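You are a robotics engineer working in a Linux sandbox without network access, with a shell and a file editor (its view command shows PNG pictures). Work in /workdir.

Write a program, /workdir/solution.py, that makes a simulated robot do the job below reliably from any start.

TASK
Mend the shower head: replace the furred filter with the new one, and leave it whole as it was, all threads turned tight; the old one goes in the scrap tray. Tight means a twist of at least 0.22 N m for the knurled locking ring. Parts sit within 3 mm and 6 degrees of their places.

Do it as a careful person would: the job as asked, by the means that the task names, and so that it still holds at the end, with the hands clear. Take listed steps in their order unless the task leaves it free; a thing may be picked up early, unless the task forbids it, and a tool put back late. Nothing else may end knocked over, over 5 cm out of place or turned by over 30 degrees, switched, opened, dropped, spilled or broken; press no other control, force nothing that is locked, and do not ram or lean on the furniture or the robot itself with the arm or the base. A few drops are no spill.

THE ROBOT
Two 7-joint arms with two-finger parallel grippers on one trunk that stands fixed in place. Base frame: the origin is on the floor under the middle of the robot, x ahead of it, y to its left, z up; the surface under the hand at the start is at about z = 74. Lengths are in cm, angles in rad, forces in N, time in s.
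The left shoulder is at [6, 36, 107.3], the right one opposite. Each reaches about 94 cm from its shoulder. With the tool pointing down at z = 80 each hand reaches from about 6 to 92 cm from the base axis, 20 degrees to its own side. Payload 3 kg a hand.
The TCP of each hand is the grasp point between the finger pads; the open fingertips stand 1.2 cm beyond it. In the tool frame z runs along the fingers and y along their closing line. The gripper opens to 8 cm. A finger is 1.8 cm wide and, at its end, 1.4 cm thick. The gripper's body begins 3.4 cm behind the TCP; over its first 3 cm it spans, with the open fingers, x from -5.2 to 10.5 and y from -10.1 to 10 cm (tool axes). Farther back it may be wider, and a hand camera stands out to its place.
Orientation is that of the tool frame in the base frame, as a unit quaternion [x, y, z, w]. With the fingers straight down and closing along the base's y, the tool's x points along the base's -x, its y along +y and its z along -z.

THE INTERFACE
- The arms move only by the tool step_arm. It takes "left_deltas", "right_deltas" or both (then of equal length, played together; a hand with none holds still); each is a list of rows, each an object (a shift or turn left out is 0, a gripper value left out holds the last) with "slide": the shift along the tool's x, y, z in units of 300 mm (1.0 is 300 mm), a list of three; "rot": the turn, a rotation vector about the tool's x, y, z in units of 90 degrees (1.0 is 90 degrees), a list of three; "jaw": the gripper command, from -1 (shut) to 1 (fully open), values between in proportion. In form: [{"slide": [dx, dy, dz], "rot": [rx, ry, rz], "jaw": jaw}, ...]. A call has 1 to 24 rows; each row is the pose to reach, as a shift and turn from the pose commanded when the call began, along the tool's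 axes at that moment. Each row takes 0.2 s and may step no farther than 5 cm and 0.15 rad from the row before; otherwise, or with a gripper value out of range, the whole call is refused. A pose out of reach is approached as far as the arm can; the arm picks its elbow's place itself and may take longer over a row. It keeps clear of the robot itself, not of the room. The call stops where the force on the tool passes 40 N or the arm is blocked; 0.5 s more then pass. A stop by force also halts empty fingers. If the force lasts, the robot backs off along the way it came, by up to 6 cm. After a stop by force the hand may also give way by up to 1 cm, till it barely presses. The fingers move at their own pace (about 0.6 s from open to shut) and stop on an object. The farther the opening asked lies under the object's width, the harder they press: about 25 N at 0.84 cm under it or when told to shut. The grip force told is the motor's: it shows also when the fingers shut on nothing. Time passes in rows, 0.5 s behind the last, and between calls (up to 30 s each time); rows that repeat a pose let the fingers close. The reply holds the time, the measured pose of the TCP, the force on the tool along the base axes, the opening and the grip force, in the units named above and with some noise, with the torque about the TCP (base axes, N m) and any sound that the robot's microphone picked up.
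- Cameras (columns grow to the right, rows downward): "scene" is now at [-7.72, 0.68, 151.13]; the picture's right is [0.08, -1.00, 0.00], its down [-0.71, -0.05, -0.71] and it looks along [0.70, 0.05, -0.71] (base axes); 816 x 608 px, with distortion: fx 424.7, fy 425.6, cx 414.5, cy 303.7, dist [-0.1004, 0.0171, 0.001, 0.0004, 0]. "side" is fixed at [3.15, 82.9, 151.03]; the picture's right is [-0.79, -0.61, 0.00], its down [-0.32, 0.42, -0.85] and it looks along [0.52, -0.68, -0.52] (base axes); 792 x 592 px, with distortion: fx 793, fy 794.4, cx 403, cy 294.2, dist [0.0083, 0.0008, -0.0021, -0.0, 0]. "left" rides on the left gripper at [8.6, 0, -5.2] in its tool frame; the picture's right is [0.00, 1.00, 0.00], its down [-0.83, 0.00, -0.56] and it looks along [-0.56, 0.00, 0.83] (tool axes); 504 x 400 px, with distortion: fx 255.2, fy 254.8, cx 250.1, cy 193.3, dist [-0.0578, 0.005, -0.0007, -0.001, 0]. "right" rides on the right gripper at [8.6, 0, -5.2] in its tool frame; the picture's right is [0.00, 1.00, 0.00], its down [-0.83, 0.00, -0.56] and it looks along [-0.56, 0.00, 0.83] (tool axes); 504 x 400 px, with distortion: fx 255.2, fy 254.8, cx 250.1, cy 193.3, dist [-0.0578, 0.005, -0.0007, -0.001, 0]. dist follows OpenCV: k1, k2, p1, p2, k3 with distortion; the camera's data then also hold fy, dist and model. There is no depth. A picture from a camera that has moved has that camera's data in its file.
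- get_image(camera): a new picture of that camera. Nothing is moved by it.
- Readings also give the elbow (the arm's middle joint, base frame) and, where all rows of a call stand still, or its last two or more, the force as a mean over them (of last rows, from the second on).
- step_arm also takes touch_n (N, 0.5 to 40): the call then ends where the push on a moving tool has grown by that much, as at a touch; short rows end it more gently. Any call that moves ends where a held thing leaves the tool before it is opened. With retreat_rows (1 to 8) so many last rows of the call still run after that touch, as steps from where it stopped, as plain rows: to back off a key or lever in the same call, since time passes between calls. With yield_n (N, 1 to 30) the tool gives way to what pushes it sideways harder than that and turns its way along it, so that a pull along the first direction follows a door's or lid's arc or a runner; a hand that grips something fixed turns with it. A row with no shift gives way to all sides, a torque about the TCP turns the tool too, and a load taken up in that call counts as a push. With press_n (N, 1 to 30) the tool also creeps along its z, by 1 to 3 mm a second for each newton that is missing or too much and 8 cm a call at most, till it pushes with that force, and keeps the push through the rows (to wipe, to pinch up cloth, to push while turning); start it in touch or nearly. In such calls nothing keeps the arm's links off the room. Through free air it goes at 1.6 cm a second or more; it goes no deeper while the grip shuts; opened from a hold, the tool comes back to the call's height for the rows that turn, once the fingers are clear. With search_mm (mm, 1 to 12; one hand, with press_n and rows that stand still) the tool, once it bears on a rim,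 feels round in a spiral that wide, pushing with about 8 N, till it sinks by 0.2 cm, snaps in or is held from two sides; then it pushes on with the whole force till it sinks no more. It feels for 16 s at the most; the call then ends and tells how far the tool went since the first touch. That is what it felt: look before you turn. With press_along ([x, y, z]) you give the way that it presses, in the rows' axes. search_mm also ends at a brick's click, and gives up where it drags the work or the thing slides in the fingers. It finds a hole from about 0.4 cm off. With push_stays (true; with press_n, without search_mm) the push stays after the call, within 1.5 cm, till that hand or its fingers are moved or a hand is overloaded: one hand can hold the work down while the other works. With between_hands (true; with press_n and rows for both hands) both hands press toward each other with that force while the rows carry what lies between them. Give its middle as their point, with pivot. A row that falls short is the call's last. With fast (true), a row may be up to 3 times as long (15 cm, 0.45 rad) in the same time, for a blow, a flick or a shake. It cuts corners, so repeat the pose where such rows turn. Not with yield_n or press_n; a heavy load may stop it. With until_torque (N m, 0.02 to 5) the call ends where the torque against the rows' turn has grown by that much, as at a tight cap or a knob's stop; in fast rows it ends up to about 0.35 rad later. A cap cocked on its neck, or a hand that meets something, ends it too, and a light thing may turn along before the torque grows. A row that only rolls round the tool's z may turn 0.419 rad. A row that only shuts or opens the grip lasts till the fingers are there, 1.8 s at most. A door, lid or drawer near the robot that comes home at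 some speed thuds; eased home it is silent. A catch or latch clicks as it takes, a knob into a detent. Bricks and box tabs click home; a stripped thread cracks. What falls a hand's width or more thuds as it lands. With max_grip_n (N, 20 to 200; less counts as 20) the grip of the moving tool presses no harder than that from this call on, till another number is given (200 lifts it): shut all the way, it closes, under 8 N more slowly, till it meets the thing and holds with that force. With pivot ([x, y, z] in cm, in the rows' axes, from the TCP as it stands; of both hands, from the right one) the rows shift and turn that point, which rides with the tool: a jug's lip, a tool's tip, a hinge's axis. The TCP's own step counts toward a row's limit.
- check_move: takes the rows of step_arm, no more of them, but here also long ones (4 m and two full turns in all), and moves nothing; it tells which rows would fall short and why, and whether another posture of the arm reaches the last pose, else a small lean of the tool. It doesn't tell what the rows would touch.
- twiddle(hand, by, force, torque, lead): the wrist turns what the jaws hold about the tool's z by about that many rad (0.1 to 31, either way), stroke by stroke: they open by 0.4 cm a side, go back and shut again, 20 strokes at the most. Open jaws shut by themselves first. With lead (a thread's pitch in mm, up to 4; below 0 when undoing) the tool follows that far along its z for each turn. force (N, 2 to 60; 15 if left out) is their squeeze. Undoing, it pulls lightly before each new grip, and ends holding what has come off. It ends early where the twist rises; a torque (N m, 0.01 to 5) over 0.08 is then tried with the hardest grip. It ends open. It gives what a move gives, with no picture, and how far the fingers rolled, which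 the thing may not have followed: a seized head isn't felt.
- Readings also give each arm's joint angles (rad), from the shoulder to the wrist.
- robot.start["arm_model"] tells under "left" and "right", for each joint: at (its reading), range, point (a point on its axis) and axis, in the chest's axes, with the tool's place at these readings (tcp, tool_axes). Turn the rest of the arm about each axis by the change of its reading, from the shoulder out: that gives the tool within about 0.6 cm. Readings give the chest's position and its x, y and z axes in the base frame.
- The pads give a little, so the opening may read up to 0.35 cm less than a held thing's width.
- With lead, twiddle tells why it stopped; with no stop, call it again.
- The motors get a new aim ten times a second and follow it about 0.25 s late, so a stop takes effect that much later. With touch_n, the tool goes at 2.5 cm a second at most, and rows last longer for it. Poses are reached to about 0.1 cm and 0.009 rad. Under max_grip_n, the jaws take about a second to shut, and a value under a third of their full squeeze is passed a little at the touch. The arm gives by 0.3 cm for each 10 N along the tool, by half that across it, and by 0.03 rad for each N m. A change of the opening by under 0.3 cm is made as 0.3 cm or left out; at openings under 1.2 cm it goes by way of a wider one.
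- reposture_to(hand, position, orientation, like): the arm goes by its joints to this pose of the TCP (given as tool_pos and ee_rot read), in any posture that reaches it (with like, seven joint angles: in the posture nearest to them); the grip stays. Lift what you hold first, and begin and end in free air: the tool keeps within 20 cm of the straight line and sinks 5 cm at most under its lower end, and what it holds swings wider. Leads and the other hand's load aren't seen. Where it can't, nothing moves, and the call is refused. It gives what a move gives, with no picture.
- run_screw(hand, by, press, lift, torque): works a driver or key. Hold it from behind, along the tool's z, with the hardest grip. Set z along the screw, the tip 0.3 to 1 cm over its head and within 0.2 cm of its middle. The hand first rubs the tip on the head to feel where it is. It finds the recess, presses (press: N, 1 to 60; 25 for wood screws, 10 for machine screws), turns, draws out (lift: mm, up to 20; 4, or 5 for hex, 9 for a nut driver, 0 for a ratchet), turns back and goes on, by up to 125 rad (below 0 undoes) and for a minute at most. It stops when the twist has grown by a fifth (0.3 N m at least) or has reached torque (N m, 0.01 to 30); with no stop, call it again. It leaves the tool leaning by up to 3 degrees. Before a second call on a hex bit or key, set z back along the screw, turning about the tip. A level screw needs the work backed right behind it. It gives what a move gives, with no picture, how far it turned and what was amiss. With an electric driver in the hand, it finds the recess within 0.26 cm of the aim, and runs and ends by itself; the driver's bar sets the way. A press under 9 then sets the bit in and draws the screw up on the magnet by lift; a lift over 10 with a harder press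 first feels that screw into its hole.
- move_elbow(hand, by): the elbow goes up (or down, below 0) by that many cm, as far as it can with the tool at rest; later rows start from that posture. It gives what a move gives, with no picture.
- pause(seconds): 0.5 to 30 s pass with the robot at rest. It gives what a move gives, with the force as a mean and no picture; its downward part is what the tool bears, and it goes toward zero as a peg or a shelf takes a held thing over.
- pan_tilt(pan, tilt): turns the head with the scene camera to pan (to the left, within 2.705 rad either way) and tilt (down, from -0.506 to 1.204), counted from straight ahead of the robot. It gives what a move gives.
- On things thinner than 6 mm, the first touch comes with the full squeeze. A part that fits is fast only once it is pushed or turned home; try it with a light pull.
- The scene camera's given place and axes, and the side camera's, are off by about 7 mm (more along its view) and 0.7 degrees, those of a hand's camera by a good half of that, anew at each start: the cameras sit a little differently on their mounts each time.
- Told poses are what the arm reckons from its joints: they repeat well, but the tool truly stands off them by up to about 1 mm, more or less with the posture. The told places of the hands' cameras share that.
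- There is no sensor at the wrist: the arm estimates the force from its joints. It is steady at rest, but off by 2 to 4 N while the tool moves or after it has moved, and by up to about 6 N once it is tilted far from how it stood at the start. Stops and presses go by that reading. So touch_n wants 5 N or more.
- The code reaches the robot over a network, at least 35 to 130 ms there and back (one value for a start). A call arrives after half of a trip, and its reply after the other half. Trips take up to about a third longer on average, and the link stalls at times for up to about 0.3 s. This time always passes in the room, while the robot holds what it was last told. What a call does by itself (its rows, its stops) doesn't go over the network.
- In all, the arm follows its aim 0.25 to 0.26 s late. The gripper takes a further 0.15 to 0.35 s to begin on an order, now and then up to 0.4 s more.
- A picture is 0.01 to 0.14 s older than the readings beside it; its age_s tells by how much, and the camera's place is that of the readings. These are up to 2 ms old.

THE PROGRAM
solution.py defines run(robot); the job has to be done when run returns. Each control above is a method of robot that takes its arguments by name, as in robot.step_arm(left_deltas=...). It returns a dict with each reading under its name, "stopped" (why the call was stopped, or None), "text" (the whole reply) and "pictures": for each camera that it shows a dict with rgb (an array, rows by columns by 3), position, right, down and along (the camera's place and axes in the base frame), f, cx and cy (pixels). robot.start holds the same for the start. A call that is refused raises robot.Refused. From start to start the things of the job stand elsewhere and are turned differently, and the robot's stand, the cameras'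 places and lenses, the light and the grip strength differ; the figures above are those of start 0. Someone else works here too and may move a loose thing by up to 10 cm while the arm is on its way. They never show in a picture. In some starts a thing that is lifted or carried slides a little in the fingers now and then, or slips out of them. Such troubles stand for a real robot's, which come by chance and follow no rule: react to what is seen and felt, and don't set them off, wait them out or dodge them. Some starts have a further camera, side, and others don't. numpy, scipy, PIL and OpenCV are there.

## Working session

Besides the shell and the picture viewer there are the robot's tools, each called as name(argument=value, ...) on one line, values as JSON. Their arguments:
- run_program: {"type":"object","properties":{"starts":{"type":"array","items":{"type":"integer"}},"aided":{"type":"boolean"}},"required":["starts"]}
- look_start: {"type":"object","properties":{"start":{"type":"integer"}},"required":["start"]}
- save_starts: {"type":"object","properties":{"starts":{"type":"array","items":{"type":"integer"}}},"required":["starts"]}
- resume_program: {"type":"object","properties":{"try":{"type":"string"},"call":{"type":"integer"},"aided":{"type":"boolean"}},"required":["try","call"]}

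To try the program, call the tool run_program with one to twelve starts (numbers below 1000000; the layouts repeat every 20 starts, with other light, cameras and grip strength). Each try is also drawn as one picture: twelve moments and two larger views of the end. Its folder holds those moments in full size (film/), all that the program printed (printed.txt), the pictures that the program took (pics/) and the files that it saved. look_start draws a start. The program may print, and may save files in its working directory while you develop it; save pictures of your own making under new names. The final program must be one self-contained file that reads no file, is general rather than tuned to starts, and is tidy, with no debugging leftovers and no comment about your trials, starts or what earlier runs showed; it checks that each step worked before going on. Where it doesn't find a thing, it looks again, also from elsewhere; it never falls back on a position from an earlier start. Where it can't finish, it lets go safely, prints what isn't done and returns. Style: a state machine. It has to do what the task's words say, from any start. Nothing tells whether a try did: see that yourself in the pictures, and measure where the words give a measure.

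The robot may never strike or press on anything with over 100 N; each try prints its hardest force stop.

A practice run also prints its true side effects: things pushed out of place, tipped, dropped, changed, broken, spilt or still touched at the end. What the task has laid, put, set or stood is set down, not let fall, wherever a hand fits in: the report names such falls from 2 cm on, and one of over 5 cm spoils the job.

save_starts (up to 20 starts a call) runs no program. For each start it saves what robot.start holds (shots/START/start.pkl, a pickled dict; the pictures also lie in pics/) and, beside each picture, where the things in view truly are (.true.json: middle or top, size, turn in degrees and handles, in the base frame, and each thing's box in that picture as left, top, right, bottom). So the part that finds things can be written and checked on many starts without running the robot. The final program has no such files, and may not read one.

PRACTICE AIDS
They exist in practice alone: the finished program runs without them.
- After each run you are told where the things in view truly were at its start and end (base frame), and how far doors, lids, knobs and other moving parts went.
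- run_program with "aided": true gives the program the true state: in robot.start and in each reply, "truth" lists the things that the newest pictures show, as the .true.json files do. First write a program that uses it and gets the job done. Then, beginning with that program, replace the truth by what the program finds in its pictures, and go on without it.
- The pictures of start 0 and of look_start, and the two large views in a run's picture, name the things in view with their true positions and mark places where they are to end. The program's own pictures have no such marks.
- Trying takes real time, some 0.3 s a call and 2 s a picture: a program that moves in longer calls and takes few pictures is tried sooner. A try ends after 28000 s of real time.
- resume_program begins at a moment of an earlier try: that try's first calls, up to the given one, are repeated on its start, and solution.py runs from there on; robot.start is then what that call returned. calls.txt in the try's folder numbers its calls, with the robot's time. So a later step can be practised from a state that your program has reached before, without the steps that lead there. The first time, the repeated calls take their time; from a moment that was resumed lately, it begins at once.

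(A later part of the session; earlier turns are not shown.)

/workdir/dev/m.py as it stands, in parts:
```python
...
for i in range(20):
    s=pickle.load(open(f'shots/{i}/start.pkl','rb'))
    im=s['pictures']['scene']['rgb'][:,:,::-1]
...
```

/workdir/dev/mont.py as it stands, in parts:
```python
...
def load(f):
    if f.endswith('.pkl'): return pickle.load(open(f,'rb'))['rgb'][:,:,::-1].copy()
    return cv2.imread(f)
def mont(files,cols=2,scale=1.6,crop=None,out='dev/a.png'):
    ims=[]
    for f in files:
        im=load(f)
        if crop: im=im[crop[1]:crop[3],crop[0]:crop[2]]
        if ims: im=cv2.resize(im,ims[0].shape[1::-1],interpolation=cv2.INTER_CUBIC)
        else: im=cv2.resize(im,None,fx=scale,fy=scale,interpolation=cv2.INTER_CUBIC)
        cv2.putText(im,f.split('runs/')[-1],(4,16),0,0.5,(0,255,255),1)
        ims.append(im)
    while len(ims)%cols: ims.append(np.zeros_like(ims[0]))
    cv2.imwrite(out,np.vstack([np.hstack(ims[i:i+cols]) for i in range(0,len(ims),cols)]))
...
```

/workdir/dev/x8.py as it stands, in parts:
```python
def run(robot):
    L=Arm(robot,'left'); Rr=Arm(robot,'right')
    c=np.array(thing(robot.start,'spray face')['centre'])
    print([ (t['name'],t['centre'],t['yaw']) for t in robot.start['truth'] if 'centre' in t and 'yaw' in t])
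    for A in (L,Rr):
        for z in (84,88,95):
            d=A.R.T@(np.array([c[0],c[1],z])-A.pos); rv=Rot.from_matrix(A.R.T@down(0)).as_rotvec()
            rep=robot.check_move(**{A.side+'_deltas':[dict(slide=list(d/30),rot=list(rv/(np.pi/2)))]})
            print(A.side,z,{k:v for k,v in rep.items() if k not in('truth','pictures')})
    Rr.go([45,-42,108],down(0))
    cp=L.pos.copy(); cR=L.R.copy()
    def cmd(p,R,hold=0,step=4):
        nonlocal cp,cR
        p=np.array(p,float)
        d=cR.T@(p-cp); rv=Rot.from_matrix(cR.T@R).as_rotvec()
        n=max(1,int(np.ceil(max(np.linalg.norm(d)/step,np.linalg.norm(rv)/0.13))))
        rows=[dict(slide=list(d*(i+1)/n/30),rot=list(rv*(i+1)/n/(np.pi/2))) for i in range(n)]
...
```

run_program(starts=[18,8,0], aided=true)

```text
start 18: the program ran to its end; ended at 70 s after 69 calls; force stops 0; side effects: none; picture: runs/009_start18/film.png
truly, at the start (base frame, cm): shower head holder middle [77.8, 1.8, 75.8], turned -121.0 degrees; shower head body middle [77.8, 1.8, 79.2], turned -121.0 degrees; new filter middle [69.5, 24.3, 75.8], turned -106.0 degrees; spray face middle [77.8, 1.8, 83.7], turned -121.0 degrees; knurled locking ring middle [77.8, 1.8, 81.9], turned -121.0 degrees; scrap tray top [68.2, -17.2, 74.4], turned -88.0 degrees; spares tray middle [69.5, 24.3, 74.6], turned -106.0 degrees; scrap tray middle [68.2, -17.2, 75.2], turned -88.0 degrees
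truly, at the end (base frame, cm): shower head holder middle [77.8, 1.8, 75.8], turned -121.0 degrees; shower head body middle [77.8, 1.8, 79.2], turned -121.0 degrees; new filter middle [69.5, 24.3, 75.8], turned -106.0 degrees; spray face middle [77.8, 1.8, 83.7], turned -121.0 degrees; knurled locking ring middle [77.8, 1.8, 81.9], turned -121.0 degrees; scrap tray top [68.2, -17.2, 74.4], turned -88.0 degrees; shower head leaflet middle [97.7, -8.7, 87.3], turned -86.0 degrees; scrap tray middle [68.2, -17.2, 75.2], turned -88.0 degrees; spares tray middle [69.5, 24.3, 74.6], turned -106.0 degrees; guest towel middle [74.4, -53.5, 76.4], its own corners [[62.7, -49.6, 74.7], [64.3, -59.9, 74.7], [85.0, -59.9, 76.5], [86.9, -47.6, 78.9]], 26% lying open
   -0.002] [-1.1 -2.   2.1] 30.1
cmd [77.23  1.93 92.92] hold 0 err [ 0.07  0.08 -0.02] [ 0.     0.    -0.002] [-1.9 -0.7  0.6] 31.2
cmd [77.23  1.93 92.92] hold 0 err [0.09 0.08 0.01] [ 0.     0.    -0.002] [-2.  -0.8  0.4] 32.0
cmd [77.23  1.93 92.92] hold 5 err [0.09 0.08 0.01] [ 0.     0.    -0.002] [-1.9 -0.9  0.5] 33.7
cmd [77.23  1.93 91.92] hold 0 err [0.03 0.09 0.05] [ 0.     0.    -0.002] [ 0.1 -1.   2.5] 35.1
cmd [77.28  1.98 91.92] hold 0 err [0.07 0.01 0.05] [ 0.     0.    -0.002] [0.1 0.1 1.6] 35.9
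cmd [74.5   5.25 92.17] hold 0 err [0.04 0.06 0.02] [-0.002 -0.002 -0.002] [ 0.1 -2.7  0.6] 36.8
cmd [74.5   5.25 92.17] hold 0 err [0.04 0.06 0.05] [ 0.     0.    -0.002] [ 0.1 -2.5  0.7] 37.6
cmd [74.5   5.25 92.17] hold 5 err [0.04 0.06 0.05] [ 0.     0.    -0.002] [ 0.2 -2.3  0.8] 39.4
cmd [74.5   5.25 91.17] hold 0 err [ 0.04  0.01 -0.05] [ 0.     0.    -0.002] [-0.3 -2.5  2.9] 40.7
cmd [74.55  5.3  91.17] hold 0 err [-0.01 -0.04 -0.01] [ 0.     0.    -0.002] [-0.1 -2.5  2.8] 41.5
cal t 42.7 pos [77.85  1.86 97.  ] rv [ 0.     0.    -0.002] F [-1.8 -0.4 -2.1] M [-0.07 -0.13  0.  ] w 8.0 g 0.0 stop None
cal t 43.9 pos [77.8   1.87 89.99] rv [0.    0.    0.006] F [-0.8 -3.2  0.6] M [ 0.09  0.08 -0.17] w 8.0 g 0.1 stop None
cal t 46.5 pos [77.81  1.76 90.07] rv [-0.002  0.     1.198] F [-1.1 -1.6  1. ] M [-0.01 -0.04 -0.21] w 8.0 g 0.2 stop None
cal t 47.7 pos [77.84  1.81 94.99] rv [-0.002 -0.004  1.195] F [-2.3 -1.3 -0.3] M [-0.04  0.   -0.13] w 8.0 g 0.0 stop None
cal t 52.1 pos [77.71  1.75 94.95] rv [-0.004  0.006 -1.198] F [-0.5 -1.9  2.7] M [0.03 0.24 0.05] w 8.0 g 0.1 stop None
cal t 53.1 pos [77.88  1.92 90.08] rv [ 0.004 -0.002 -1.194] F [ 0.2 -1.9  0.2] M [ 0.05  0.13 -0.11] w 8.0 g 0.1 stop None
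cal t 55.4 pos [77.76  1.72 89.9 ] rv [ 5.000e-03  2.000e-03 -2.204e+00] F [-2.  -1.9  1.6] M [-0.08  0.02 -0.06] w 8.0 g 0.1 stop None
cal t 59.5 pos [77.84  1.82 90.03] rv [-0.004  0.004  0.006] F [-1.  -3.3  0.2] M [ 0.09 -0.05 -0.1 ] w 8.0 g 0.0 stop None
cal t 60.9 pos [76.03  1.79 91.17] rv [-0.006 -0.299 -0.002] F [-2.  -1.8 -0.7] M [-0.11  0.26 -0.17] w 8.0 g 0.1 stop None
cal t 62.3 pos [77.95  1.83 91.12] rv [ 0.004  0.048 -0.002] F [-1.7 -0.6 -0.4] M [-0.19 -0.08 -0.21] w 8.0 g 0.0 stop None
cal t 63.2 pos [77.79  1.78 91.11] rv [0.018 0.046 0.   ] F [ 0.5 -2.   1.6] M [ 0.1  -0.06 -0.16] w 8.0 g 0.1 stop None
cal t 64.6 pos [77.83  3.57 91.15] rv [-0.295 -0.004 -0.006] F [-1.8 -5.  -0.8] M [ 0.27  0.   -0.02] w 8.0 g 0.1 stop None

start 8: the program ran to its end; ended at 68 s after 69 calls; force stops 0; side effects: none; picture: runs/009_start8/film.png
truly, at the start (base frame, cm): shower head holder middle [56.8, -13.3, 75.8], turned -120.0 degrees; shower head body middle [56.8, -13.3, 79.2], turned -120.0 degrees; new filter middle [59.8, 13.7, 75.8], turned -77.0 degrees; spray face middle [56.8, -13.3, 83.7], turned -120.0 degrees; knurled locking ring middle [56.8, -13.3, 81.9], turned -120.0 degrees; scrap tray top [60.4, -36.7, 74.4], turned -97.0 degrees; scrap tray middle [60.4, -36.7, 75.2], turned -97.0 degrees; spares tray middle [59.8, 13.7, 74.6], turned -77.0 degrees; guest towel middle [64.4, -63.5, 76.4], its own corners [[52.7, -59.5, 74.7], [54.3, -69.9, 74.7], [75.1, -69.9, 76.5], [76.9, -57.5, 78.9]], 26% lying open; laundry tub middle [64.5, -63.7, 77.2], turned -90.0 degrees
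truly, at the end (base frame, cm): shower head holder middle [56.8, -13.3, 75.8], turned -120.0 degrees; shower head body middle [56.8, -13.3, 79.2], turned -120.0 degrees; new filter middle [59.8, 13.7, 75.8], turned -77.0 degrees; spray face middle [56.8, -13.3, 83.7], turned -120.0 degrees; knurled locking ring middle [56.8, -13.3, 81.9], turned -120.0 degrees; scrap tray top [60.4, -36.7, 74.4], turned -97.0 degrees; scrap tray middle [60.4, -36.7, 75.2], turned -97.0 degrees; shower head leaflet middle [87.6, -9.2, 87.3], turned -91.0 degrees; spares tray middle [59.8, 13.7, 74.6], turned -77.0 degrees; guest towel middle [64.4, -63.5, 76.4], its own corners [[52.7, -59.5, 74.7], [54.3, -69.9, 74.7], [75.1, -69.9, 76.5], [76.9, -57.5, 78.9]], 26% lying open; laundry tub middle [64.5, -63.7, 77.2], turned -90.0 degrees
 89.01] hold 0 err [0.04 0.03 0.04] [0. 0. 0.] [-0.5  0.1 -0.9] 26.8
cmd [ 56.23 -13.17  92.92] hold 0 err [ 0.01 -0.   -0.09] [0.002 0.002 0.   ] [ 0.2  0.1 -0.7] 27.7
cmd [ 56.23 -13.17  92.92] hold 0 err [-0.03  0.02  0.  ] [0. 0. 0.] [ 0.3 -0.2 -1. ] 28.5
cmd [ 56.23 -13.17  92.92] hold 5 err [-0.03  0.02  0.  ] [0. 0. 0.] [ 0.4 -0.3 -1. ] 30.3
cmd [ 56.23 -13.17  91.92] hold 0 err [ 0.   -0.01  0.03] [0. 0. 0.] [-0.7 -0.5 -0.2] 31.7
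cmd [ 56.28 -13.12  91.92] hold 0 err [-0.01  0.06  0.01] [0.    0.002 0.   ] [-0.7 -0.6  0.2] 32.5
cmd [53.5  -9.85 92.17] hold 0 err [-0.05  0.08  0.01] [-0.002 -0.002  0.   ] [ 1.3 -0.3 -0.3] 33.4
cmd [53.5  -9.85 92.17] hold 0 err [-0.05  0.07 -0.01] [0. 0. 0.] [ 1.2 -0.3 -0.4] 34.2
cmd [53.5  -9.85 92.17] hold 5 err [-0.04  0.07 -0.01] [0. 0. 0.] [ 1.1 -0.3 -0.4] 36.0
cmd [53.5  -9.85 91.17] hold 0 err [-0.03  0.07  0.02] [0.    0.002 0.   ] [0.4 0.  0.1] 37.4
cmd [53.55 -9.8  91.17] hold 0 err [ 0.03 -0.01  0.03] [0. 0. 0.] [ 0.3  0.2 -0.4] 38.2
cal t 39.2 pos [ 56.74 -13.25  96.93] rv [0.002 0.002 0.   ] F [-0.4 -0.6 -0.2] M [-0.08 -0.11  0.1 ] w 8.0 g 0.1 stop None
cal t 40.2 pos [ 56.85 -13.34  90.07] rv [0. 0. 0.] F [0.2 0.  0.7] M [0.04 0.03 0.15] w 8.0 g 0.1 stop None
cal t 42.9 pos [ 56.82 -13.31  90.  ] rv [-0.002  0.004  1.203] F [-0.3 -1.  -0.5] M [ 0.13  0.   -0.01] w 8.0 g 0.2 stop None
cal t 44.0 pos [ 56.78 -13.29  94.98] rv [-0.004 -0.004  1.198] F [-0.5  0.  -1.5] M [0.17 0.   0.15] w 8.0 g 0.0 stop None
cal t 48.5 pos [ 56.83 -13.33  95.06] rv [ 0.004  0.004 -1.203] F [-0.4 -0.6 -0.1] M [-0.07  0.1  -0.04] w 8.0 g 0.1 stop None
cal t 49.5 pos [ 56.73 -13.23  89.91] rv [-0.004  0.    -1.198] F [-0.7 -0.2  0.4] M [-0.1  -0.14  0.06] w 8.0 g 0.0 stop None
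cal t 51.8 pos [ 56.8  -13.36  90.01] rv [-0.000e+00 -2.000e-03 -2.204e+00] F [ 0.  -0.5  0.4] M [ 0.16 -0.01  0.2 ] w 8.0 g 0.0 stop None
cal t 55.9 pos [ 56.84 -13.23  90.02] rv [0.002 0.    0.008] F [ 0.2 -0.4  0.2] M [ 0.01  0.02 -0.06] w 8.0 g 0.1 stop None
cal t 57.3 pos [ 54.95 -13.3   91.09] rv [-0.004 -0.303 -0.006] F [0.7 0.3 0.2] M [ 0.05  0.12 -0.06] w 8.0 g 0.0 stop None
cal t 59.1 pos [ 58.58 -13.37  91.18] rv [0.004 0.303 0.   ] F [-2.2 -0.1 -0.8] M [-0.08 -0.25  0.3 ] w 8.0 g 0.1 stop None
cal t 60.7 pos [ 56.86 -15.1   91.09] rv [0.301 0.    0.006] F [ 1.4 -0.7  0.3] M [-0.04  0.27  0.21] w 8.0 g 0.1 stop None
cal t 62.5 pos [ 56.8  -11.41  91.14] rv [-0.301 -0.004 -0.006] F [-1.6 -1.   1.1] M [ 0.07 -0.07  0.1 ] w 8.0 g 0.0 stop None

start 0: the program ran to its end; ended at 71 s after 69 calls; force stops 0; side effects: none; picture: runs/009_start0/film.png
truly, at the start (base frame, cm): shower head holder middle [71.9, 5.7, 75.8], turned -125.0 degrees; shower head body middle [71.9, 5.7, 79.2], turned -125.0 degrees; new filter middle [71.1, 28.1, 75.8], turned -105.0 degrees; spray face middle [71.9, 5.7, 83.7], turned -125.0 degrees; knurled locking ring middle [71.9, 5.7, 81.9], turned -125.0 degrees; scrap tray top [80.6, -22.8, 74.4], turned -83.0 degrees; spares tray middle [71.1, 28.1, 74.6], turned -105.0 degrees
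truly, at the end (base frame, cm): shower head holder middle [71.9, 5.7, 75.8], turned -125.0 degrees; shower head body middle [71.9, 5.7, 79.2], turned -125.0 degrees; new filter middle [71.1, 28.1, 75.8], turned -105.0 degrees; spray face middle [71.9, 5.7, 83.7], turned -125.0 degrees; knurled locking ring middle [71.9, 5.7, 81.9], turned -125.0 degrees; scrap tray top [80.6, -22.8, 74.4], turned -83.0 degrees; shower head leaflet middle [92.5, 9.7, 87.3], turned -89.0 degrees; spares tray middle [71.1, 28.1, 74.6], turned -105.0 degrees; scrap tray middle [80.6, -22.8, 75.2], turned -83.0 degrees; guest towel middle [74.4, -53.5, 76.4], its own corners [[62.7, -49.6, 74.7], [64.3, -59.9, 74.7], [85.0, -59.9, 76.5], [86.9, -47.6, 78.9]], 26% lying open
26.9
cmd [71.69  9.01 89.01] hold 0 err [ 0.02 -0.02  0.06] [0. 0. 0.] [-0.5 -0.1  0.6] 27.7
cmd [71.33  5.83 92.92] hold 0 err [0.01 0.07 0.03] [0.002 0.    0.   ] [-0.4 -0.6 -0.9] 28.7
cmd [71.33  5.83 92.92] hold 0 err [ 0.    0.05 -0.01] [0. 0. 0.] [ 0.1 -0.9 -1.1] 29.5
cmd [71.33  5.83 92.92] hold 5 err [ 0.    0.05 -0.01] [0. 0. 0.] [ 0.1 -0.9 -1.1] 31.3
cmd [71.33  5.83 91.92] hold 0 err [0.03 0.05 0.01] [0.    0.002 0.   ] [-0.9 -0.4  0. ] 32.7
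cmd [71.38  5.88 91.92] hold 0 err [-0.02 -0.01  0.06] [0. 0. 0.] [-0.9 -0.4  0. ] 33.5
cmd [68.6   9.15 92.17] hold 0 err [-0.04 -0.    0.03] [-0.002  0.     0.   ] [ 0.1 -1.4 -0.3] 34.5
cmd [68.6   9.15 92.17] hold 0 err [-0.04  0.06  0.04] [0.    0.002 0.   ] [ 0.1 -1.1 -2. ] 35.3
cmd [68.6   9.15 92.17] hold 5 err [-0.03  0.06  0.04] [0. 0. 0.] [ 0.  -1.1 -2.1] 37.1
cmd [68.6   9.15 91.17] hold 0 err [0.04 0.04 0.06] [0. 0. 0.] [0.2 0.3 0.1] 38.5
cmd [68.65  9.2  91.17] hold 0 err [-0.01 -0.01  0.06] [0. 0. 0.] [0.3 0.3 0. ] 39.3
cal t 40.3 pos [71.87  5.76 96.99] rv [0.002 0.004 0.   ] F [-0.2 -0.8 -0.2] M [ 0.12  0.02 -0.06] w 8.02 g 0.1 stop None
cal t 41.6 pos [72.03  5.68 89.94] rv [ 0.002 -0.006  0.   ] F [-0.5  0.7  0. ] M [-0.01 -0.02 -0.01] w 8.02 g 0.0 stop None
cal t 44.3 pos [71.88  5.65 90.05] rv [-0.004 -0.002  1.204] F [-0.1  0.2 -0.5] M [ 0.05 -0.02 -0.04] w 8.02 g 0.0 stop None
cal t 45.4 pos [71.94  5.78 95.01] rv [0.002 0.006 1.201] F [ 0.3 -0.2 -0.5] M [-0.04  0.01 -0.06] w 8.02 g 0.0 stop None
cal t 49.9 pos [71.82  5.69 94.98] rv [-0.002  0.002 -1.205] F [ 0.1 -0.2 -0.7] M [ 0.02  0.   -0.01] w 8.02 g 0.0 stop None
cal t 51.0 pos [71.94  5.69 90.04] rv [ 0.004 -0.004 -1.201] F [-0.6  0.1 -0.6] M [ 0.09 -0.07  0.04] w 8.02 g 0.0 stop None
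cal t 53.4 pos [71.97  5.71 90.01] rv [ 2.000e-03  5.000e-03 -2.201e+00] F [ 0.2 -1.3 -0.1] M [ 0.08  0.07 -0.05] w 8.02 g 0.1 stop None
cal t 57.5 pos [71.86  5.62 89.97] rv [-0.008 -0.002  0.006] F [-0.5  0.8 -0.1] M [-0.03  0.05  0.06] w 8.02 g 0.0 stop None
cal t 59.0 pos [70.15  5.78 91.21] rv [ 0.004 -0.299 -0.004] F [-0.4 -0.2 -0.7] M [-0.03  0.09 -0.08] w 8.02 g 0.1 stop None
cal t 60.9 pos [73.57  5.73 90.94] rv [-0.004  0.301 -0.002] F [ 0.4 -0.2 -1. ] M [ 0.14  0.   -0.02] w 8.02 g 0.0 stop None
cal t 62.5 pos [72.03  3.95 91.21] rv [ 0.301 -0.002  0.   ] F [ 0.  -0.6 -0.5] M [0.17 0.13 0.08] w 8.02 g 0.0 stop None
cal t 64.9 pos [71.76  7.28 91.09] rv [-0.297  0.     0.004] F [ 0.4 -0.5  0. ] M [ 0.17 -0.03  0.07] w 8.02 g 0.2 stop None
```

```bash
cd /workdir; ls runs; cat runs/*_start18/printed.txt | cut -c1-600
```

```text
002_start1
003_start1
004_start1
005_start1
006_start1
007_start1
008_start1
009_start0
009_start18
009_start8
[('shower head holder', [77.8, 1.8, 75.8], -121.0), ('shower head body', [77.8, 1.8, 79.2], -121.0), ('new filter', [69.5, 24.3, 75.8], -106.0), ('spray face', [77.8, 1.8, 83.7], -121.0), ('knurled locking ring', [77.8, 1.8, 81.9], -121.0), ('spares tray', [69.5, 24.3, 74.6], -106.0), ('scrap tray', [68.2, -17.2, 75.2], -88.0)]
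left 84 {'stopped': None, 'text': 'every row is in reach', 'every row is in reach': ''}
left 88 {'stopped': None, 'text': 'every row is in reach', 'every row is in reach': ''}
left 95 {'stopped': None, 'text': 'every row is in reach', 'every row is in reach': ''}
right 84 {'stopped': None, 'text': 'right hand would fall short: row 1 (row 1: the arm is stretched; short by 0.5 cm and 0.0 rad; no clear posture reaches the last pose from here; it does with the tool turned by [0.367, -0.367, 0.0] rad about the base axes)', 'right hand would fall short': 'row 1 (row 1: the arm is stretched; short by 0.5 cm and 0.0 rad; no clear posture reaches the last pose from here; it does with the tool turned by [0.367, -0.367, 0.0] rad about the base axes)'}
right 88 {'stopped': None, 'text': 'right hand would fall short: row 1 (row 1: the arm is stretched; short by 0.5 cm and 0.0 rad; no clear posture reaches the last pose from here; it does with the tool turned by [0.367, -0.367, 0.0] rad about the base axes)', 'right hand would fall short': 'row 1 (row 1: the arm is stretched; short by 0.5 cm and 0.0 rad; no clear posture reaches the last pose from here; it does with the tool turned by [0.367, -0.367, 0.0] rad about the base axes)'}
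right 95 {'stopped': None, 'text': 'right hand would fall short: row 1 (row 1: the arm is stretched; short by 1.0 cm and 0.0 rad; no clear posture reaches the last pose from here; it does with the tool turned by [0.367, -0.367, 0.0] rad about the base axes)', 'right hand would fall short': 'row 1 (row 1: the arm is stretched; short by 1.0 cm and 0.0 rad; no clear posture reaches the last pose from here; it does with the tool turned by [0.367, -0.367, 0.0] rad about the base axes)'}
cmd [74.8  4.8 98. ] hold 0 err [0.03 0.13 0.02] [ 0.     0.    -0.002] [-1.6 -1.6  0.2] 5.3
cmd [76.35  2.88 90.16] hold 0 err [0.09 0.04 0.04] [ 0.     0.    -0.002] [-0.7 -1.  -0.8] 7.3
cmd [76.35  2.88 90.16] hold 0 err [0.09 0.04 0.05] [ 0.     0.    -0.002] [-0.6 -1.1 -0.7] 8.0
cmd [76.35  2.88 90.16] hold 5 err [0.09 0.04 0.05] [ 0.     0.    -0.002] [-0.7 -1.1 -0.6] 9.8
cmd [76.35  2.88 89.16] hold 0 err [ 0.08  0.04 -0.  ] [ 0.     0.    -0.002] [-0.3 -0.5  1.2] 11.2
cmd [76.4   2.93 89.16] hold 0 err [0.06 0.12 0.05] [ 0.     0.    -0.002] [-0.5 -2.2  0.9] 11.9
cmd [73.87  5.05 93.65] hold 0 err [ 0.12 -0.03 -0.03] [ 0.     0.    -0.002] [-2.4  0.1  1.1] 13.6
cmd [73.87  5.05 93.65] hold 0 err [ 0.05  0.02 -0.  ] [ 0.     0.    -0.002] [-2.1 -1.5  1.2] 15.1
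cmd [73.87  5.05 93.65] hold 5 err [ 0.04 -0.    0.02] [ 0.     0.    -0.002] [-2.3 -2.2  1.8] 16.9
cmd [73.87  5.05 92.65] hold 0 err [0.04 0.01 0.02] [ 0.     0.    -0.002] [-1.2 -0.5  1.4] 18.2
cmd [73.92  5.1  92.65] hold 0 err [0.07 0.08 0.01] [ 0.     0.    -0.002] [-1.4 -2.1  2.1] 19.1
cmd [76.23  4.72 92.17] hold 0 err [0.07 0.04 0.07] [ 0.     0.    -0.002] [-0.9 -2.9  0.9] 19.9
cmd [76.23  4.72 92.17] hold 0 err [ 0.02  0.04 -0.  ] [ 0.     0.    -0.002] [-1.6 -2.3  0.9] 20.6
cmd [76.23  4.72 92.17] hold 5 err [ 0.02  0.04 -0.  ] [ 0.     0.    -0.002] [-1.6 -2.4  0.9] 22.4
cmd [76.23  4.72 91.17] hold 0 err [ 0.06  0.04 -0.01] [ 0.     0.    -0.002] [-2.4 -3.5  1.4] 23.8
cmd [76.28  4.77 91.17] hold 0 err [ 0.01 -0.01  0.01] [ 0.     0.    -0.002] [-2.4 -3.5  1.3] 24.7
cmd [77.54  5.06 90.01] hold 0 err [0.02 0.06 0.08] [ 0.     0.    -0.002] [-2.6 -0.2 -0.3] 25.4
cmd [77.54  5.06 90.01] hold 0 err [-0.01  0.06 -0.02] [ 0.     0.    -0.002] [-1.5 -1.9 -1.9] 26.2
cmd [77.54  5.06 90.01] hold 5 err [-0.01  0.06 -0.02] [ 0.     0.    -0.002] [-1.5 -1.9 -1.9] 28.0
cmd [77.54  5.06 89.01] hold 0 err [ 0.03  0.05 -0.02] [ 0.     0.    -0.002] [-1.2 -2.2  2.1] 29.3
cmd [77.59  5.11 89.01] hold 0 err [-0.01 -0.   -0.  ] [ 0.     0.    -0.002] [-1.1 -2.   2.1] 30.1
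cmd [77.23  1.93 92.92] hold 0 err [ 0.07  0.08 -0.02] [ 0.     0.    -0.002] [-1.9 -0.7  0.6] 31.2
cmd [77.23  1.93 92.92] hold 0 err [0.09 0.08 0.01] [ 0.     0.    -0.002] [-2.  -0.8  0.4] 32.0
cmd [77.23  1.93 92.92] hold 5 err [0.09 0.08 0.01] [ 0.     0.    -0.002] [-1.9 -0.9  0.5] 33.7
cmd [77.23  1.93 91.92] hold 0 err [0.03 0.09 0.05] [ 0.     0.    -0.002] [ 0.1 -1.   2.5] 35.1
cmd [77.28  1.98 91.92] hold 0 err [0.07 0.01 0.05] [ 0.     0.    -0.002] [0.1 0.1 1.6] 35.9
cmd [74.5   5.25 92.17] hold 0 err [0.04 0.06 0.02] [-0.002 -0.002 -0.002] [ 0.1 -2.7  0.6] 36.8
cmd [74.5   5.25 92.17] hold 0 err [0.04 0.06 0.05] [ 0.     0.    -0.002] [ 0.1 -2.5  0.7] 37.6
cmd [74.5   5.25 92.17] hold 5 err [0.04 0.06 0.05] [ 0.     0.    -0.002] [ 0.2 -2.3  0.8] 39.4
cmd [74.5   5.25 91.17] hold 0 err [ 0.04  0.01 -0.05] [ 0.     0.    -0.002] [-0.3 -2.5  2.9] 40.7
cmd [74.55  5.3  91.17] hold 0 err [-0.01 -0.04 -0.01] [ 0.     0.    -0.002] [-0.1 -2.5  2.8] 41.5
cal t 42.7 pos [77.85  1.86 97.  ] rv [ 0.     0.    -0.002] F [-1.8 -0.4 -2.1] M [-0.07 -0.13  0.  ] w 8.0 g 0.0 stop None
cal t 43.9 pos [77.8   1.87 89.99] rv [0.    0.    0.006] F [-0.8 -3.2  0.6] M [ 0.09  0.08 -0.17] w 8.0 g 0.1 stop None
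cal t 46.5 pos [77.81  1.76 90.07] rv [-0.002  0.     1.198] F [-1.1 -1.6  1. ] M [-0.01 -0.04 -0.21] w 8.0 g 0.2 stop None
cal t 47.7 pos [77.84  1.81 94.99] rv [-0.002 -0.004  1.195] F [-2.3 -1.3 -0.3] M [-0.04  0.   -0.13] w 8.0 g 0.0 stop None
cal t 52.1 pos [77.71  1.75 94.95] rv [-0.004  0.006 -1.198] F [-0.5 -1.9  2.7] M [0.03 0.24 0.05] w 8.0 g 0.1 stop None
cal t 53.1 pos [77.88  1.92 90.08] rv [ 0.004 -0.002 -1.194] F [ 0.2 -1.9  0.2] M [ 0.05  0.13 -0.11] w 8.0 g 0.1 stop None
cal t 55.4 pos [77.76  1.72 89.9 ] rv [ 5.000e-03  2.000e-03 -2.204e+00] F [-2.  -1.9  1.6] M [-0.08  0.02 -0.06] w 8.0 g 0.1 stop None
cal t 59.5 pos [77.84  1.82 90.03] rv [-0.004  0.004  0.006] F [-1.  -3.3  0.2] M [ 0.09 -0.05 -0.1 ] w 8.0 g 0.0 stop None
cal t 60.9 pos [76.03  1.79 91.17] rv [-0.006 -0.299 -0.002] F [-2.  -1.8 -0.7] M [-0.11  0.26 -0.17] w 8.0 g 0.1 stop None
cal t 62.3 pos [77.95  1.83 91.12] rv [ 0.004  0.048 -0.002] F [-1.7 -0.6 -0.4] M [-0.19 -0.08 -0.21] w 8.0 g 0.0 stop None
cal t 63.2 pos [77.79  1.78 91.11] rv [0.018 0.046 0.   ] F [ 0.5 -2.   1.6] M [ 0.1  -0.06 -0.16] w 8.0 g 0.1 stop None
cal t 64.6 pos [77.83  3.57 91.15] rv [-0.295 -0.004 -0.006] F [-1.8 -5.  -0.8] M [ 0.27  0.   -0.02] w 8.0 g 0.1 stop None
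```

```bash
cd /workdir; cat > dev/geo.py <<'E'
import numpy as np, cv2, pickle, json
def project(p,X):
    X=np.asarray(X,float)-p['position']
    z=X@p['along']; x=X@p['right']/z; y=X@p['down']/z
    k1,k2,p1,p2,k3=p['dist']; r2=x*x+y*y; g=1+r2*(k1+r2*(k2+r2*k3))
    u=p['cx']+p['f']*(x*g+2*p1*x*y+p2*(r2+2*x*x)); v=p['cy']+p['fy']*(y*g+p1*(r2+2*y*y)+2*p2*x*y)
    return np.stack([u,v],-1)
def topdown(p,z,x0,x1,y0,y1,res):
    xs=np.arange(x1,x0,-res); ys=np.arange(y1,y0,-res)
    X,Y=np.meshgrid(xs,ys,indexing='ij')
    uv=project(p,np.stack([X,Y,np.full_like(X,z)],-1)).astype(np.float32)
    return cv2.remap(p['rgb'],uv[...,0],uv[...,1],cv2.INTER_LINEAR)
E
cat > dev/t.py <<'E'
from geo import *
ims=[]
for i in range(20):
    s=pickle.load(open(f'shots/{i}/start.pkl','rb'))
    im=topdown(s['pictures']['scene'],74,10,110,-75,75,0.4)[:,:,::-1].copy()
    for x in (30,40,50): cv2.line(im,(0,int((110-x)/0.4)),(im.shape[1],int((110-x)/0.4)),(0,255,255),1)
    cv2.putText(im,str(i),(5,25),0,0.8,(0,255,255),2); ims.append(im)
cv2.imwrite('dev/a.png',np.vstack([np.hstack(ims[j*5:j*5+5]) for j in range(4)]))
E
python3 dev/t.py
```

```text
(no output)
```

View /workdir/dev/a.png

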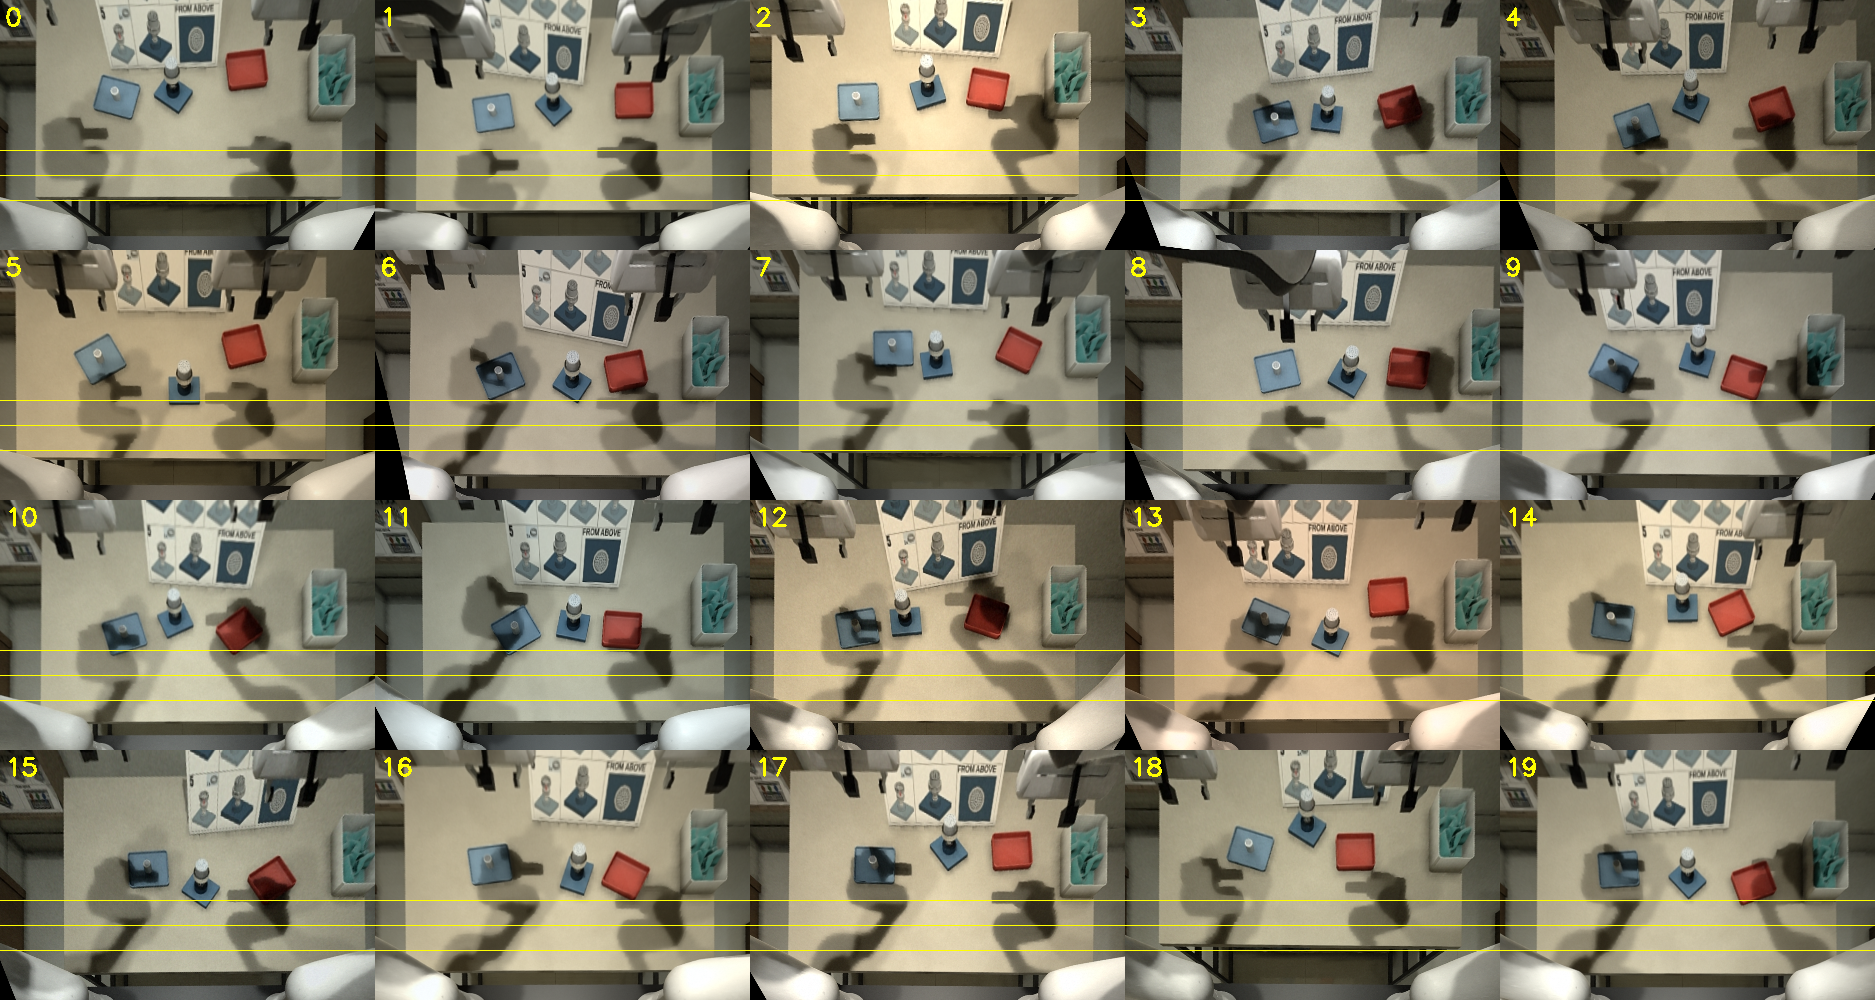

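```bash
cd /workdir; cat > dev/lib1.py <<'E'
import numpy as np, cv2, pickle, json
from scipy.spatial.transform import Rotation as Rot
LOG=open('log.txt','w')
def log(*a):
    print(*a,file=LOG); LOG.flush()
def down(yaw=0.0):
    return Rot.from_euler('z',yaw).as_matrix()@np.diag([-1.,1.,-1.])
COUNT=[0]
class Arm:
    def __init__(s,robot,side):
        s.r=robot; s.side=side; s.read(robot.start); s.cp=s.pos.copy(); s.cR=s.R.copy()
    def read(s,rep):
        k=s.side; s.last=rep
        if k+'_tool_pos' not in rep: return rep
        s.pos=np.array(rep[k+'_tool_pos'],float); s.R=Rot.from_quat(rep[k+'_ee_rot']).as_matrix()
        s.force=np.array(rep[k+'_ft_force']); s.mom=np.array(rep[k+'_moment']); s.width=rep[k+'_gripper_width']; s.grip=rep[k+'_finger_force']
        s.t=rep['t']
        keys=('t:','left_','right_','chest','head pan','left joints','right joints','taken')
        x=' | '.join(l for l in rep['text'].split('\n') if not l.startswith(keys))
        if x: log('   >>',s.t,x[:300])
        return rep
    @property
    def yaw(s): return np.arctan2(-s.R[1,0],-s.R[0,0])
    def say(s,tag):
        log(tag,s.side,'t',s.t,'pos',s.pos,'yaw',round(s.yaw,3),'F',s.force,'M',s.mom,'w',s.width,'g',s.grip)
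    def step(s,rows,**kw):
        return s.read(s.r.step_arm(**{s.side+'_deltas':rows},**kw))
    def sync(s): s.cp=s.pos.copy(); s.cR=s.R.copy()
    def go(s,pos=None,R=None,step=4.0,turn=0.13,hold=0,**kw):
        pos=s.cp.copy() if pos is None else np.array(pos,float); R=s.cR if R is None else R
        for _ in range(4):
            d=s.cR.T@(pos-s.cp); rv=Rot.from_matrix(s.cR.T@R).as_rotvec()
            if turn>0.15: rv[:2]=0
            n=max(1,int(np.ceil(max(np.linalg.norm(d)/step,np.linalg.norm(rv)/turn))))
            m=min(n,24-hold)
            rows=[dict(slide=list(d*(i+1)/n/30),rot=list(rv*(i+1)/n/(np.pi/2))) for i in range(m)]
            rows+= [dict(rows[-1]) for _ in range(hold)]
            rep=s.step(rows,**kw)
            s.cp=s.cp+s.cR@d*m/n; s.cR=s.cR@Rot.from_rotvec(rv*m/n).as_matrix()
            if rep['stopped'] or 'press_n' in kw or np.linalg.norm(s.pos-s.cp)>0.4: 
                s.sync()
            elif kw.get('touch_n') is None and turn<=0.15:
                s.cp+=0.25*(s.pos-s.cp)
                s.cR=Rot.from_rotvec(0.25*Rot.from_matrix(s.R@s.cR.T).as_rotvec()).as_matrix()@s.cR
            if m==n or rep['stopped']: return rep
        return rep
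    def jaw(s,w,**kw):
        return s.step([dict(jaw=float(np.clip(w/4-1,-1,1)))],**kw)
    def shot(s,tag,cam=None):
        rep=s.r.get_image(camera=cam or s.side)
        s.read(rep)
        p=rep['pictures'][cam or s.side]
        d=dict(p); d['pos']=s.pos.copy(); d['R']=s.R.copy(); d['truth']=rep.get('truth'); d['width']=s.width; d['cam']=cam or s.side
        d['rgb']=cv2.imencode('.png',p['rgb'])[1]
        COUNT[0]+=1
        pickle.dump(d,open(f'{COUNT[0]:03d}_{tag}.pkl','wb'))
        s.say(f'{COUNT[0]:03d}_{tag}'); brief(rep)
        return rep
def thing(rep,name):
    for t in rep.get('truth',[]):
        if t['name']==name and 'centre' in t: return t
def brief(rep):
    out=[]
    for t in rep.get('truth',[]):
        n=t['name']
        if 'towel' in n or 'tub' in n or 'leaflet' in n or 'centre' not in t: continue
        out.append(f"{n.split()[-1] if 'filter' not in n and 'tray' not in n else n[:3]} {t['centre']} y{t['yaw']:.0f} t{t['tilt']}")
    log('      ',' | '.join(out))
E
cat > dev/x9.py <<'E'
class Quit(Exception): pass
FACE,RING,OLD,NEW,BODY='spray face','knurled locking ring','furred filter','new filter','shower head body'
def run(robot):
    try: job(robot)
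    except Quit as e:
        print('QUIT',e); log('QUIT',e)
        for side in ('left','right'):
            A=ARMS[side]; A.shot('quit'); A.go(A.pos+[0,0,10]); A.shot('quit_up')
        A.shot('quit_scene','scene')
ARMS={}
def job(robot):
    L=Arm(robot,'left'); Q=Arm(robot,'right'); ARMS.update(left=L,right=Q)
    known={}
    def note(rep):
        for t in rep['truth']:
            if 'centre' in t:
                if t['name'] in known and t['name'] not in held and np.linalg.norm(np.array(t['centre'])-known[t['name']])>1.0 and 'towel' not in t['name']:
                    print('MOVED',t['name'],known[t['name']],t['centre'],t.get('yaw'),t.get('tilt'),'t',rep['t']); log('MOVED',t['name'])
                known[t['name']]=np.array(t['centre'])
        return rep
    held=set(); rel={}
    def shot(A,tag,cam=None):
        rep=note(A.shot(tag,cam))
        for n in held:
            t=thing(rep,n)
            if t and rel[n][0] is A:
                r=A.R.T@(np.array(t['centre'])-A.pos)
                if rel[n][1] is not None and (np.linalg.norm(r-rel[n][1])>0.2 or abs(t['tilt']-rel[n][2])>2): print('SLID',n,rel[n][1].round(2),r.round(2),t['tilt'],tag,'t',A.t); log('SLID')
                rel[n]=[A,r,t['tilt']]
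        return rep
    def check(A):
        if A.width<1: raise Quit(f'lost {held} t {A.t}')
    def look(A,name,ztop,tag,hs=(12,4.5),R=down(0)):
        for h in hs:
            for k in range(3):
                c=known[name].copy()
                A.go([c[0],c[1],max(A.cp[2],ztop+h)],R); A.go([c[0],c[1],ztop+h]); shot(A,f'{tag}{h}')
                if np.linalg.norm(known[name]-c)<0.5: break
        return known[name].copy()
    def pick(A,name,z,tag,g=25,R=down(0)):
        c=known[name]; A.go([c[0],c[1],z],R,step=2); shot(A,tag+'_pre'); A.jaw(0,max_grip_n=g); held.add(name); rel[name]=[A,None,0]; shot(A,tag+'_grip'); check(A)
    def release(A,name,tag,w=8):
        shot(A,tag+'_set'); A.jaw(w); held.discard(name); A.go(A.cp+[0,0,6],step=2); A.jaw(8); shot(A,tag+'_left')
    def carry(A,xy,z,tag,R=down(0)):
        A.go([A.cp[0],A.cp[1],z],step=1.2); shot(A,tag+'_up'); check(A); A.go([xy[0],xy[1],z],R); shot(A,tag+'_over'); check(A)
    def setdown(A,name,z,tag,w=8):
        A.go([A.cp[0],A.cp[1],z+1.5]); shot(A,tag+'_low'); check(A); A.go(A.cp-[0,0,2.5],step=0.3,touch_n=5); release(A,name,tag,w)
    note(robot.start)
    Q.go([42,-42,104],down(0)); L.go([42,42,104],down(0)); shot(L,'survey','scene')
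    c=look(L,FACE,85.4,'head')
    for yaw,z in ((0.9,90),(-1.7,90),(-1.7,96)):
        L.go([c[0],c[1],z],down(yaw)); shot(L,'cal')
    c=known[FACE].copy()
    lo,hi=-1.7,0.85
    L.go([c[0],c[1],90],down(lo)); z=82.45; L.go([c[0],c[1],z],step=2); shot(L,'ring_pre')
    for s in range(11):
        L.jaw(0,max_grip_n=30 if s else 60)
        if L.width<5: raise Quit('ring grip')
        z+=0.2*(hi-lo)/6.283
        L.go([c[0],c[1],z+(0.15 if s>=7 else 0)],down(hi),turn=0.15 if s in(0,7) else 0.3); shot(L,f'stroke{s}')
        if s>=7:
            L.go([c[0],c[1],z+0.9],step=0.4); rep=shot(L,'pull')
            if thing(rep,FACE)['centre'][2]<84.0: break
            L.go([c[0],c[1],z],step=0.4)
        L.jaw(7.2); L.go([c[0],c[1],z],down(lo),turn=0.4)
    held.add(RING); rel[RING]=[L,None,0]
    pr=c[:2]+[-14,10]; pf=c[:2]+[-15,-3]
    carry(L,pr,90.5,'ring'); setdown(L,RING,75.4,'ring')
    L.go(L.cp+[0,0,10])
    look(L,FACE,85.4,'face',hs=(4.5,)); pick(L,FACE,84.3,'face'); carry(L,pf,91,'face'); setdown(L,FACE,76.3,'face')
    L.go([L.cp[0],L.cp[1],92]); 
    L.go([c[0],c[1],92]); shot(L,'old_L')
    L.go([42,42,100])
    Rq=down(0)
    c=known[OLD]
    if np.hypot(c[0]-6,c[1]+36)>78: Rq=Rot.from_rotvec([0,-0.2,0]).as_matrix()@down(0)
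    look(Q,OLD,84.8,'old',R=Rq); pick(Q,OLD,84.3,'old',g=20,R=Rq)
    t=known['scrap tray']; carry(Q,t,90,'old'); t=known['scrap tray']; Q.go([t[0],t[1],90]); setdown(Q,OLD,76.7,'old',w=5)
    Q.go(Q.cp+[0,0,10]); shot(Q,'scrap'); Q.go([42,-42,104])
    shot(L,'mid','scene')
    def insert(name,zseat,tag,zlook):
        for k in range(3):
            b=known[BODY].copy(); carry(L,b,zlook,tag)
            if np.linalg.norm(known[BODY]-b)<0.5: break
        b=known[BODY].copy(); r=L.R@rel[name][1]
        L.go([b[0]-r[0],b[1]-r[1],zseat-r[2]+(3.3 if name!=NEW else 1.2)]); shot(L,tag+'_near'); check(L)
        L.go([b[0]-r[0],b[1]-r[1],zseat-r[2]-0.4],step=0.3,touch_n=5); shot(L,tag+'_touch')
        if known[name][2]>zseat+0.25:
            L.go(hold=3,press_n=8,search_mm=3); shot(L,tag+'_search'); print('search',tag,known[name])
    look(L,NEW,77.2,'new'); pick(L,NEW,76.7,'new',g=20); insert(NEW,83.4,'newin',89); release(L,NEW,'newin',5)
    L.go(L.cp+[0,0,2])
    look(L,FACE,77.4,'face2'); pick(L,FACE,76.3,'face2'); insert(FACE,83.7,'facein',92); release(L,FACE,'facein')
    L.go(L.cp+[0,0,2])
    look(L,RING,75.7,'ring2'); pick(L,RING,75.45,'ring2'); insert(RING,82.5,'ringin',92)
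    c=known[BODY].copy(); turned=0
    for s in range(11):
        y0=L.yaw
        rep=L.go(None,down(lo),press_n=4,until_torque=0.45); turned+=y0-L.yaw; shot(L,f'tight{s}'); log('turned',turned)
        if rep['stopped']: break
        L.jaw(7.2); z=max(known[RING][2]+0.55,82.45); L.go([c[0],c[1],z],down(hi),turn=0.4); L.jaw(0,max_grip_n=40)
    print('turned',round(turned,2))
    L.jaw(8); held.clear(); L.go([c[0],c[1],90],step=2); shot(L,'done'); L.go([c[0],c[1],97],down(0)); shot(L,'done2'); L.go([42,42,104],down(0)); shot(L,'end','scene')
E
cat dev/lib1.py dev/x9.py > solution.py
```

```text
(no output)
```

run_program(starts=[2,3], aided=true)

```text
start 2: the program ran to its end; ended at 302 s after 231 calls; force stops 0; side effects: none; picture: runs/010_start2/film.png
truly, at the start (base frame, cm): shower head holder middle [71.2, 4.0, 75.8], turned -73.0 degrees; shower head body middle [71.2, 4.0, 79.2], turned -73.0 degrees; new filter middle [68.0, 31.2, 75.8], turned -88.0 degrees; spray face middle [71.2, 4.0, 83.7], turned -73.0 degrees; knurled locking ring middle [71.2, 4.0, 81.9], turned -73.0 degrees; scrap tray top [72.0, -19.4, 74.4], turned -101.0 degrees; spares tray middle [68.0, 31.2, 74.6], turned -88.0 degrees; scrap tray middle [72.0, -19.4, 75.2], turned -101.0 degrees; guest towel middle [74.4, -48.5, 76.4], its own corners [[62.7, -44.6, 74.7], [64.3, -54.9, 74.7], [85.0, -54.9, 76.5], [86.9, -42.6, 78.9]], 26% lying open; laundry tub middle [74.5, -48.7, 77.2], turned -90.0 degrees
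truly, at the end (base frame, cm): shower head holder middle [71.0, 4.8, 75.8], turned -80.0 degrees; shower head body middle [71.0, 4.8, 79.2], turned -77.0 degrees; new filter middle [71.0, 4.8, 83.4], turned -89.0 degrees; spray face middle [71.0, 4.8, 83.7], turned -70.0 degrees; knurled locking ring middle [71.0, 4.8, 81.9], turned -43.0 degrees; furred filter middle [72.1, -19.4, 75.8], turned -75.0 degrees; scrap tray top [72.0, -19.4, 74.4], turned -101.0 degrees; spares tray middle [68.0, 31.2, 74.6], turned -88.0 degrees; guest towel middle [74.4, -48.5, 76.4], its own corners [[62.7, -44.6, 74.7], [64.3, -54.9, 74.7], [85.0, -54.9, 76.5], [86.9, -42.6, 78.9]], 26% lying open; laundry tub middle [74.5, -48.7, 77.2], turned -90.0 degrees
SLID new filter [-0.06 -0.01  0.87] [ 0.02 -0.02  1.27] 0 newin_up t 160.8
SLID knurled locking ring [ 0.53 -0.03  0.21] [ 0.73 -0.07  0.21] 1 tight7 t 291.9
turned 19.16

start 3: the program ran to its end; ended at 316 s after 233 calls; force stops 0; side effects: none; picture: runs/010_start3/film.png
truly, at the start (base frame, cm): shower head holder middle [63.7, -4.2, 75.8], turned -97.0 degrees; shower head body middle [63.7, -4.2, 79.2], turned -97.0 degrees; new filter middle [62.6, 16.6, 75.8], turned -74.0 degrees; spray face middle [63.7, -4.2, 83.7], turned -97.0 degrees; knurled locking ring middle [63.7, -4.2, 81.9], turned -97.0 degrees; scrap tray top [68.0, -33.5, 74.4], turned -73.0 degrees; scrap tray middle [68.0, -33.5, 75.2], turned -73.0 degrees; spares tray middle [62.6, 16.6, 74.6], turned -74.0 degrees; guest towel middle [69.4, -58.5, 76.4], its own corners [[57.7, -54.5, 74.7], [59.3, -64.9, 74.7], [80.0, -64.9, 76.5], [81.9, -52.6, 78.9]], 26% lying open; laundry tub middle [69.5, -58.7,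 77.2], turned -90.0 degrees; shower head leaflet middle [90.8, -0.9, 87.3], turned -83.0 degrees
truly, at the end (base frame, cm): shower head holder middle [63.2, -5.2, 75.8], turned -106.0 degrees; shower head body middle [63.2, -5.2, 79.2], turned -108.0 degrees; new filter middle [63.2, -5.2, 83.4], turned -85.0 degrees; spray face middle [63.1, -5.2, 83.7], turned -100.0 degrees; knurled locking ring middle [63.2, -5.2, 81.9], turned -72.0 degrees; furred filter middle [68.0, -33.5, 75.8], turned -96.0 degrees; scrap tray top [68.0, -33.5, 74.4], turned -73.0 degrees; scrap tray middle [68.0, -33.5, 75.2], turned -73.0 degrees; guest towel middle [69.4, -58.5, 76.4], its own corners [[57.7, -54.5, 74.7], [59.3, -64.9, 74.7], [80.0, -64.9, 76.5], [81.9, -52.6, 78.9]], 26% lying open; laundry tub middle [69.5, -58.7, 77.2], turned -90.0 degrees; spares tray middle [62.6, 16.6, 74.6], turned -74.0 degrees
SLID new filter [ 0.02 -0.1   0.82] [ 0.13 -0.11  1.65] 0 newin_over t 163.1
SLID knurled locking ring [-0.09 -0.02  0.62] [ 0.01 -0.1   0.65] 3 ringin_touch t 212.0
SLID knurled locking ring [ 0.01 -0.1   0.65] [0.01 0.02 0.46] 1 ringin_search t 229.5
search ringin [63.6 -4.2 82.5]
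SLID knurled locking ring [-0.14 -0.05  0.4 ] [-0.41  0.01  0.35] 1 tight1 t 244.3
SLID knurled locking ring [-0.41  0.01  0.35] [-0.59 -0.    0.18] 4 tight2 t 254.3
SLID knurled locking ring [-0.59 -0.    0.18] [-0.74 -0.01  0.43] 4 tight3 t 264.3
SLID knurled locking ring [-0.72 -0.07  0.43] [-0.67 -0.02  0.37] 1 tight7 t 306.9
turned 19.37
```

```bash
cd /workdir; du -sh runs/010*; df -h . | tail -1
```

```text
47M	runs/010_start2
50M	runs/010_start3
/dev/vda        252G  1.8G   80G   3% /
```

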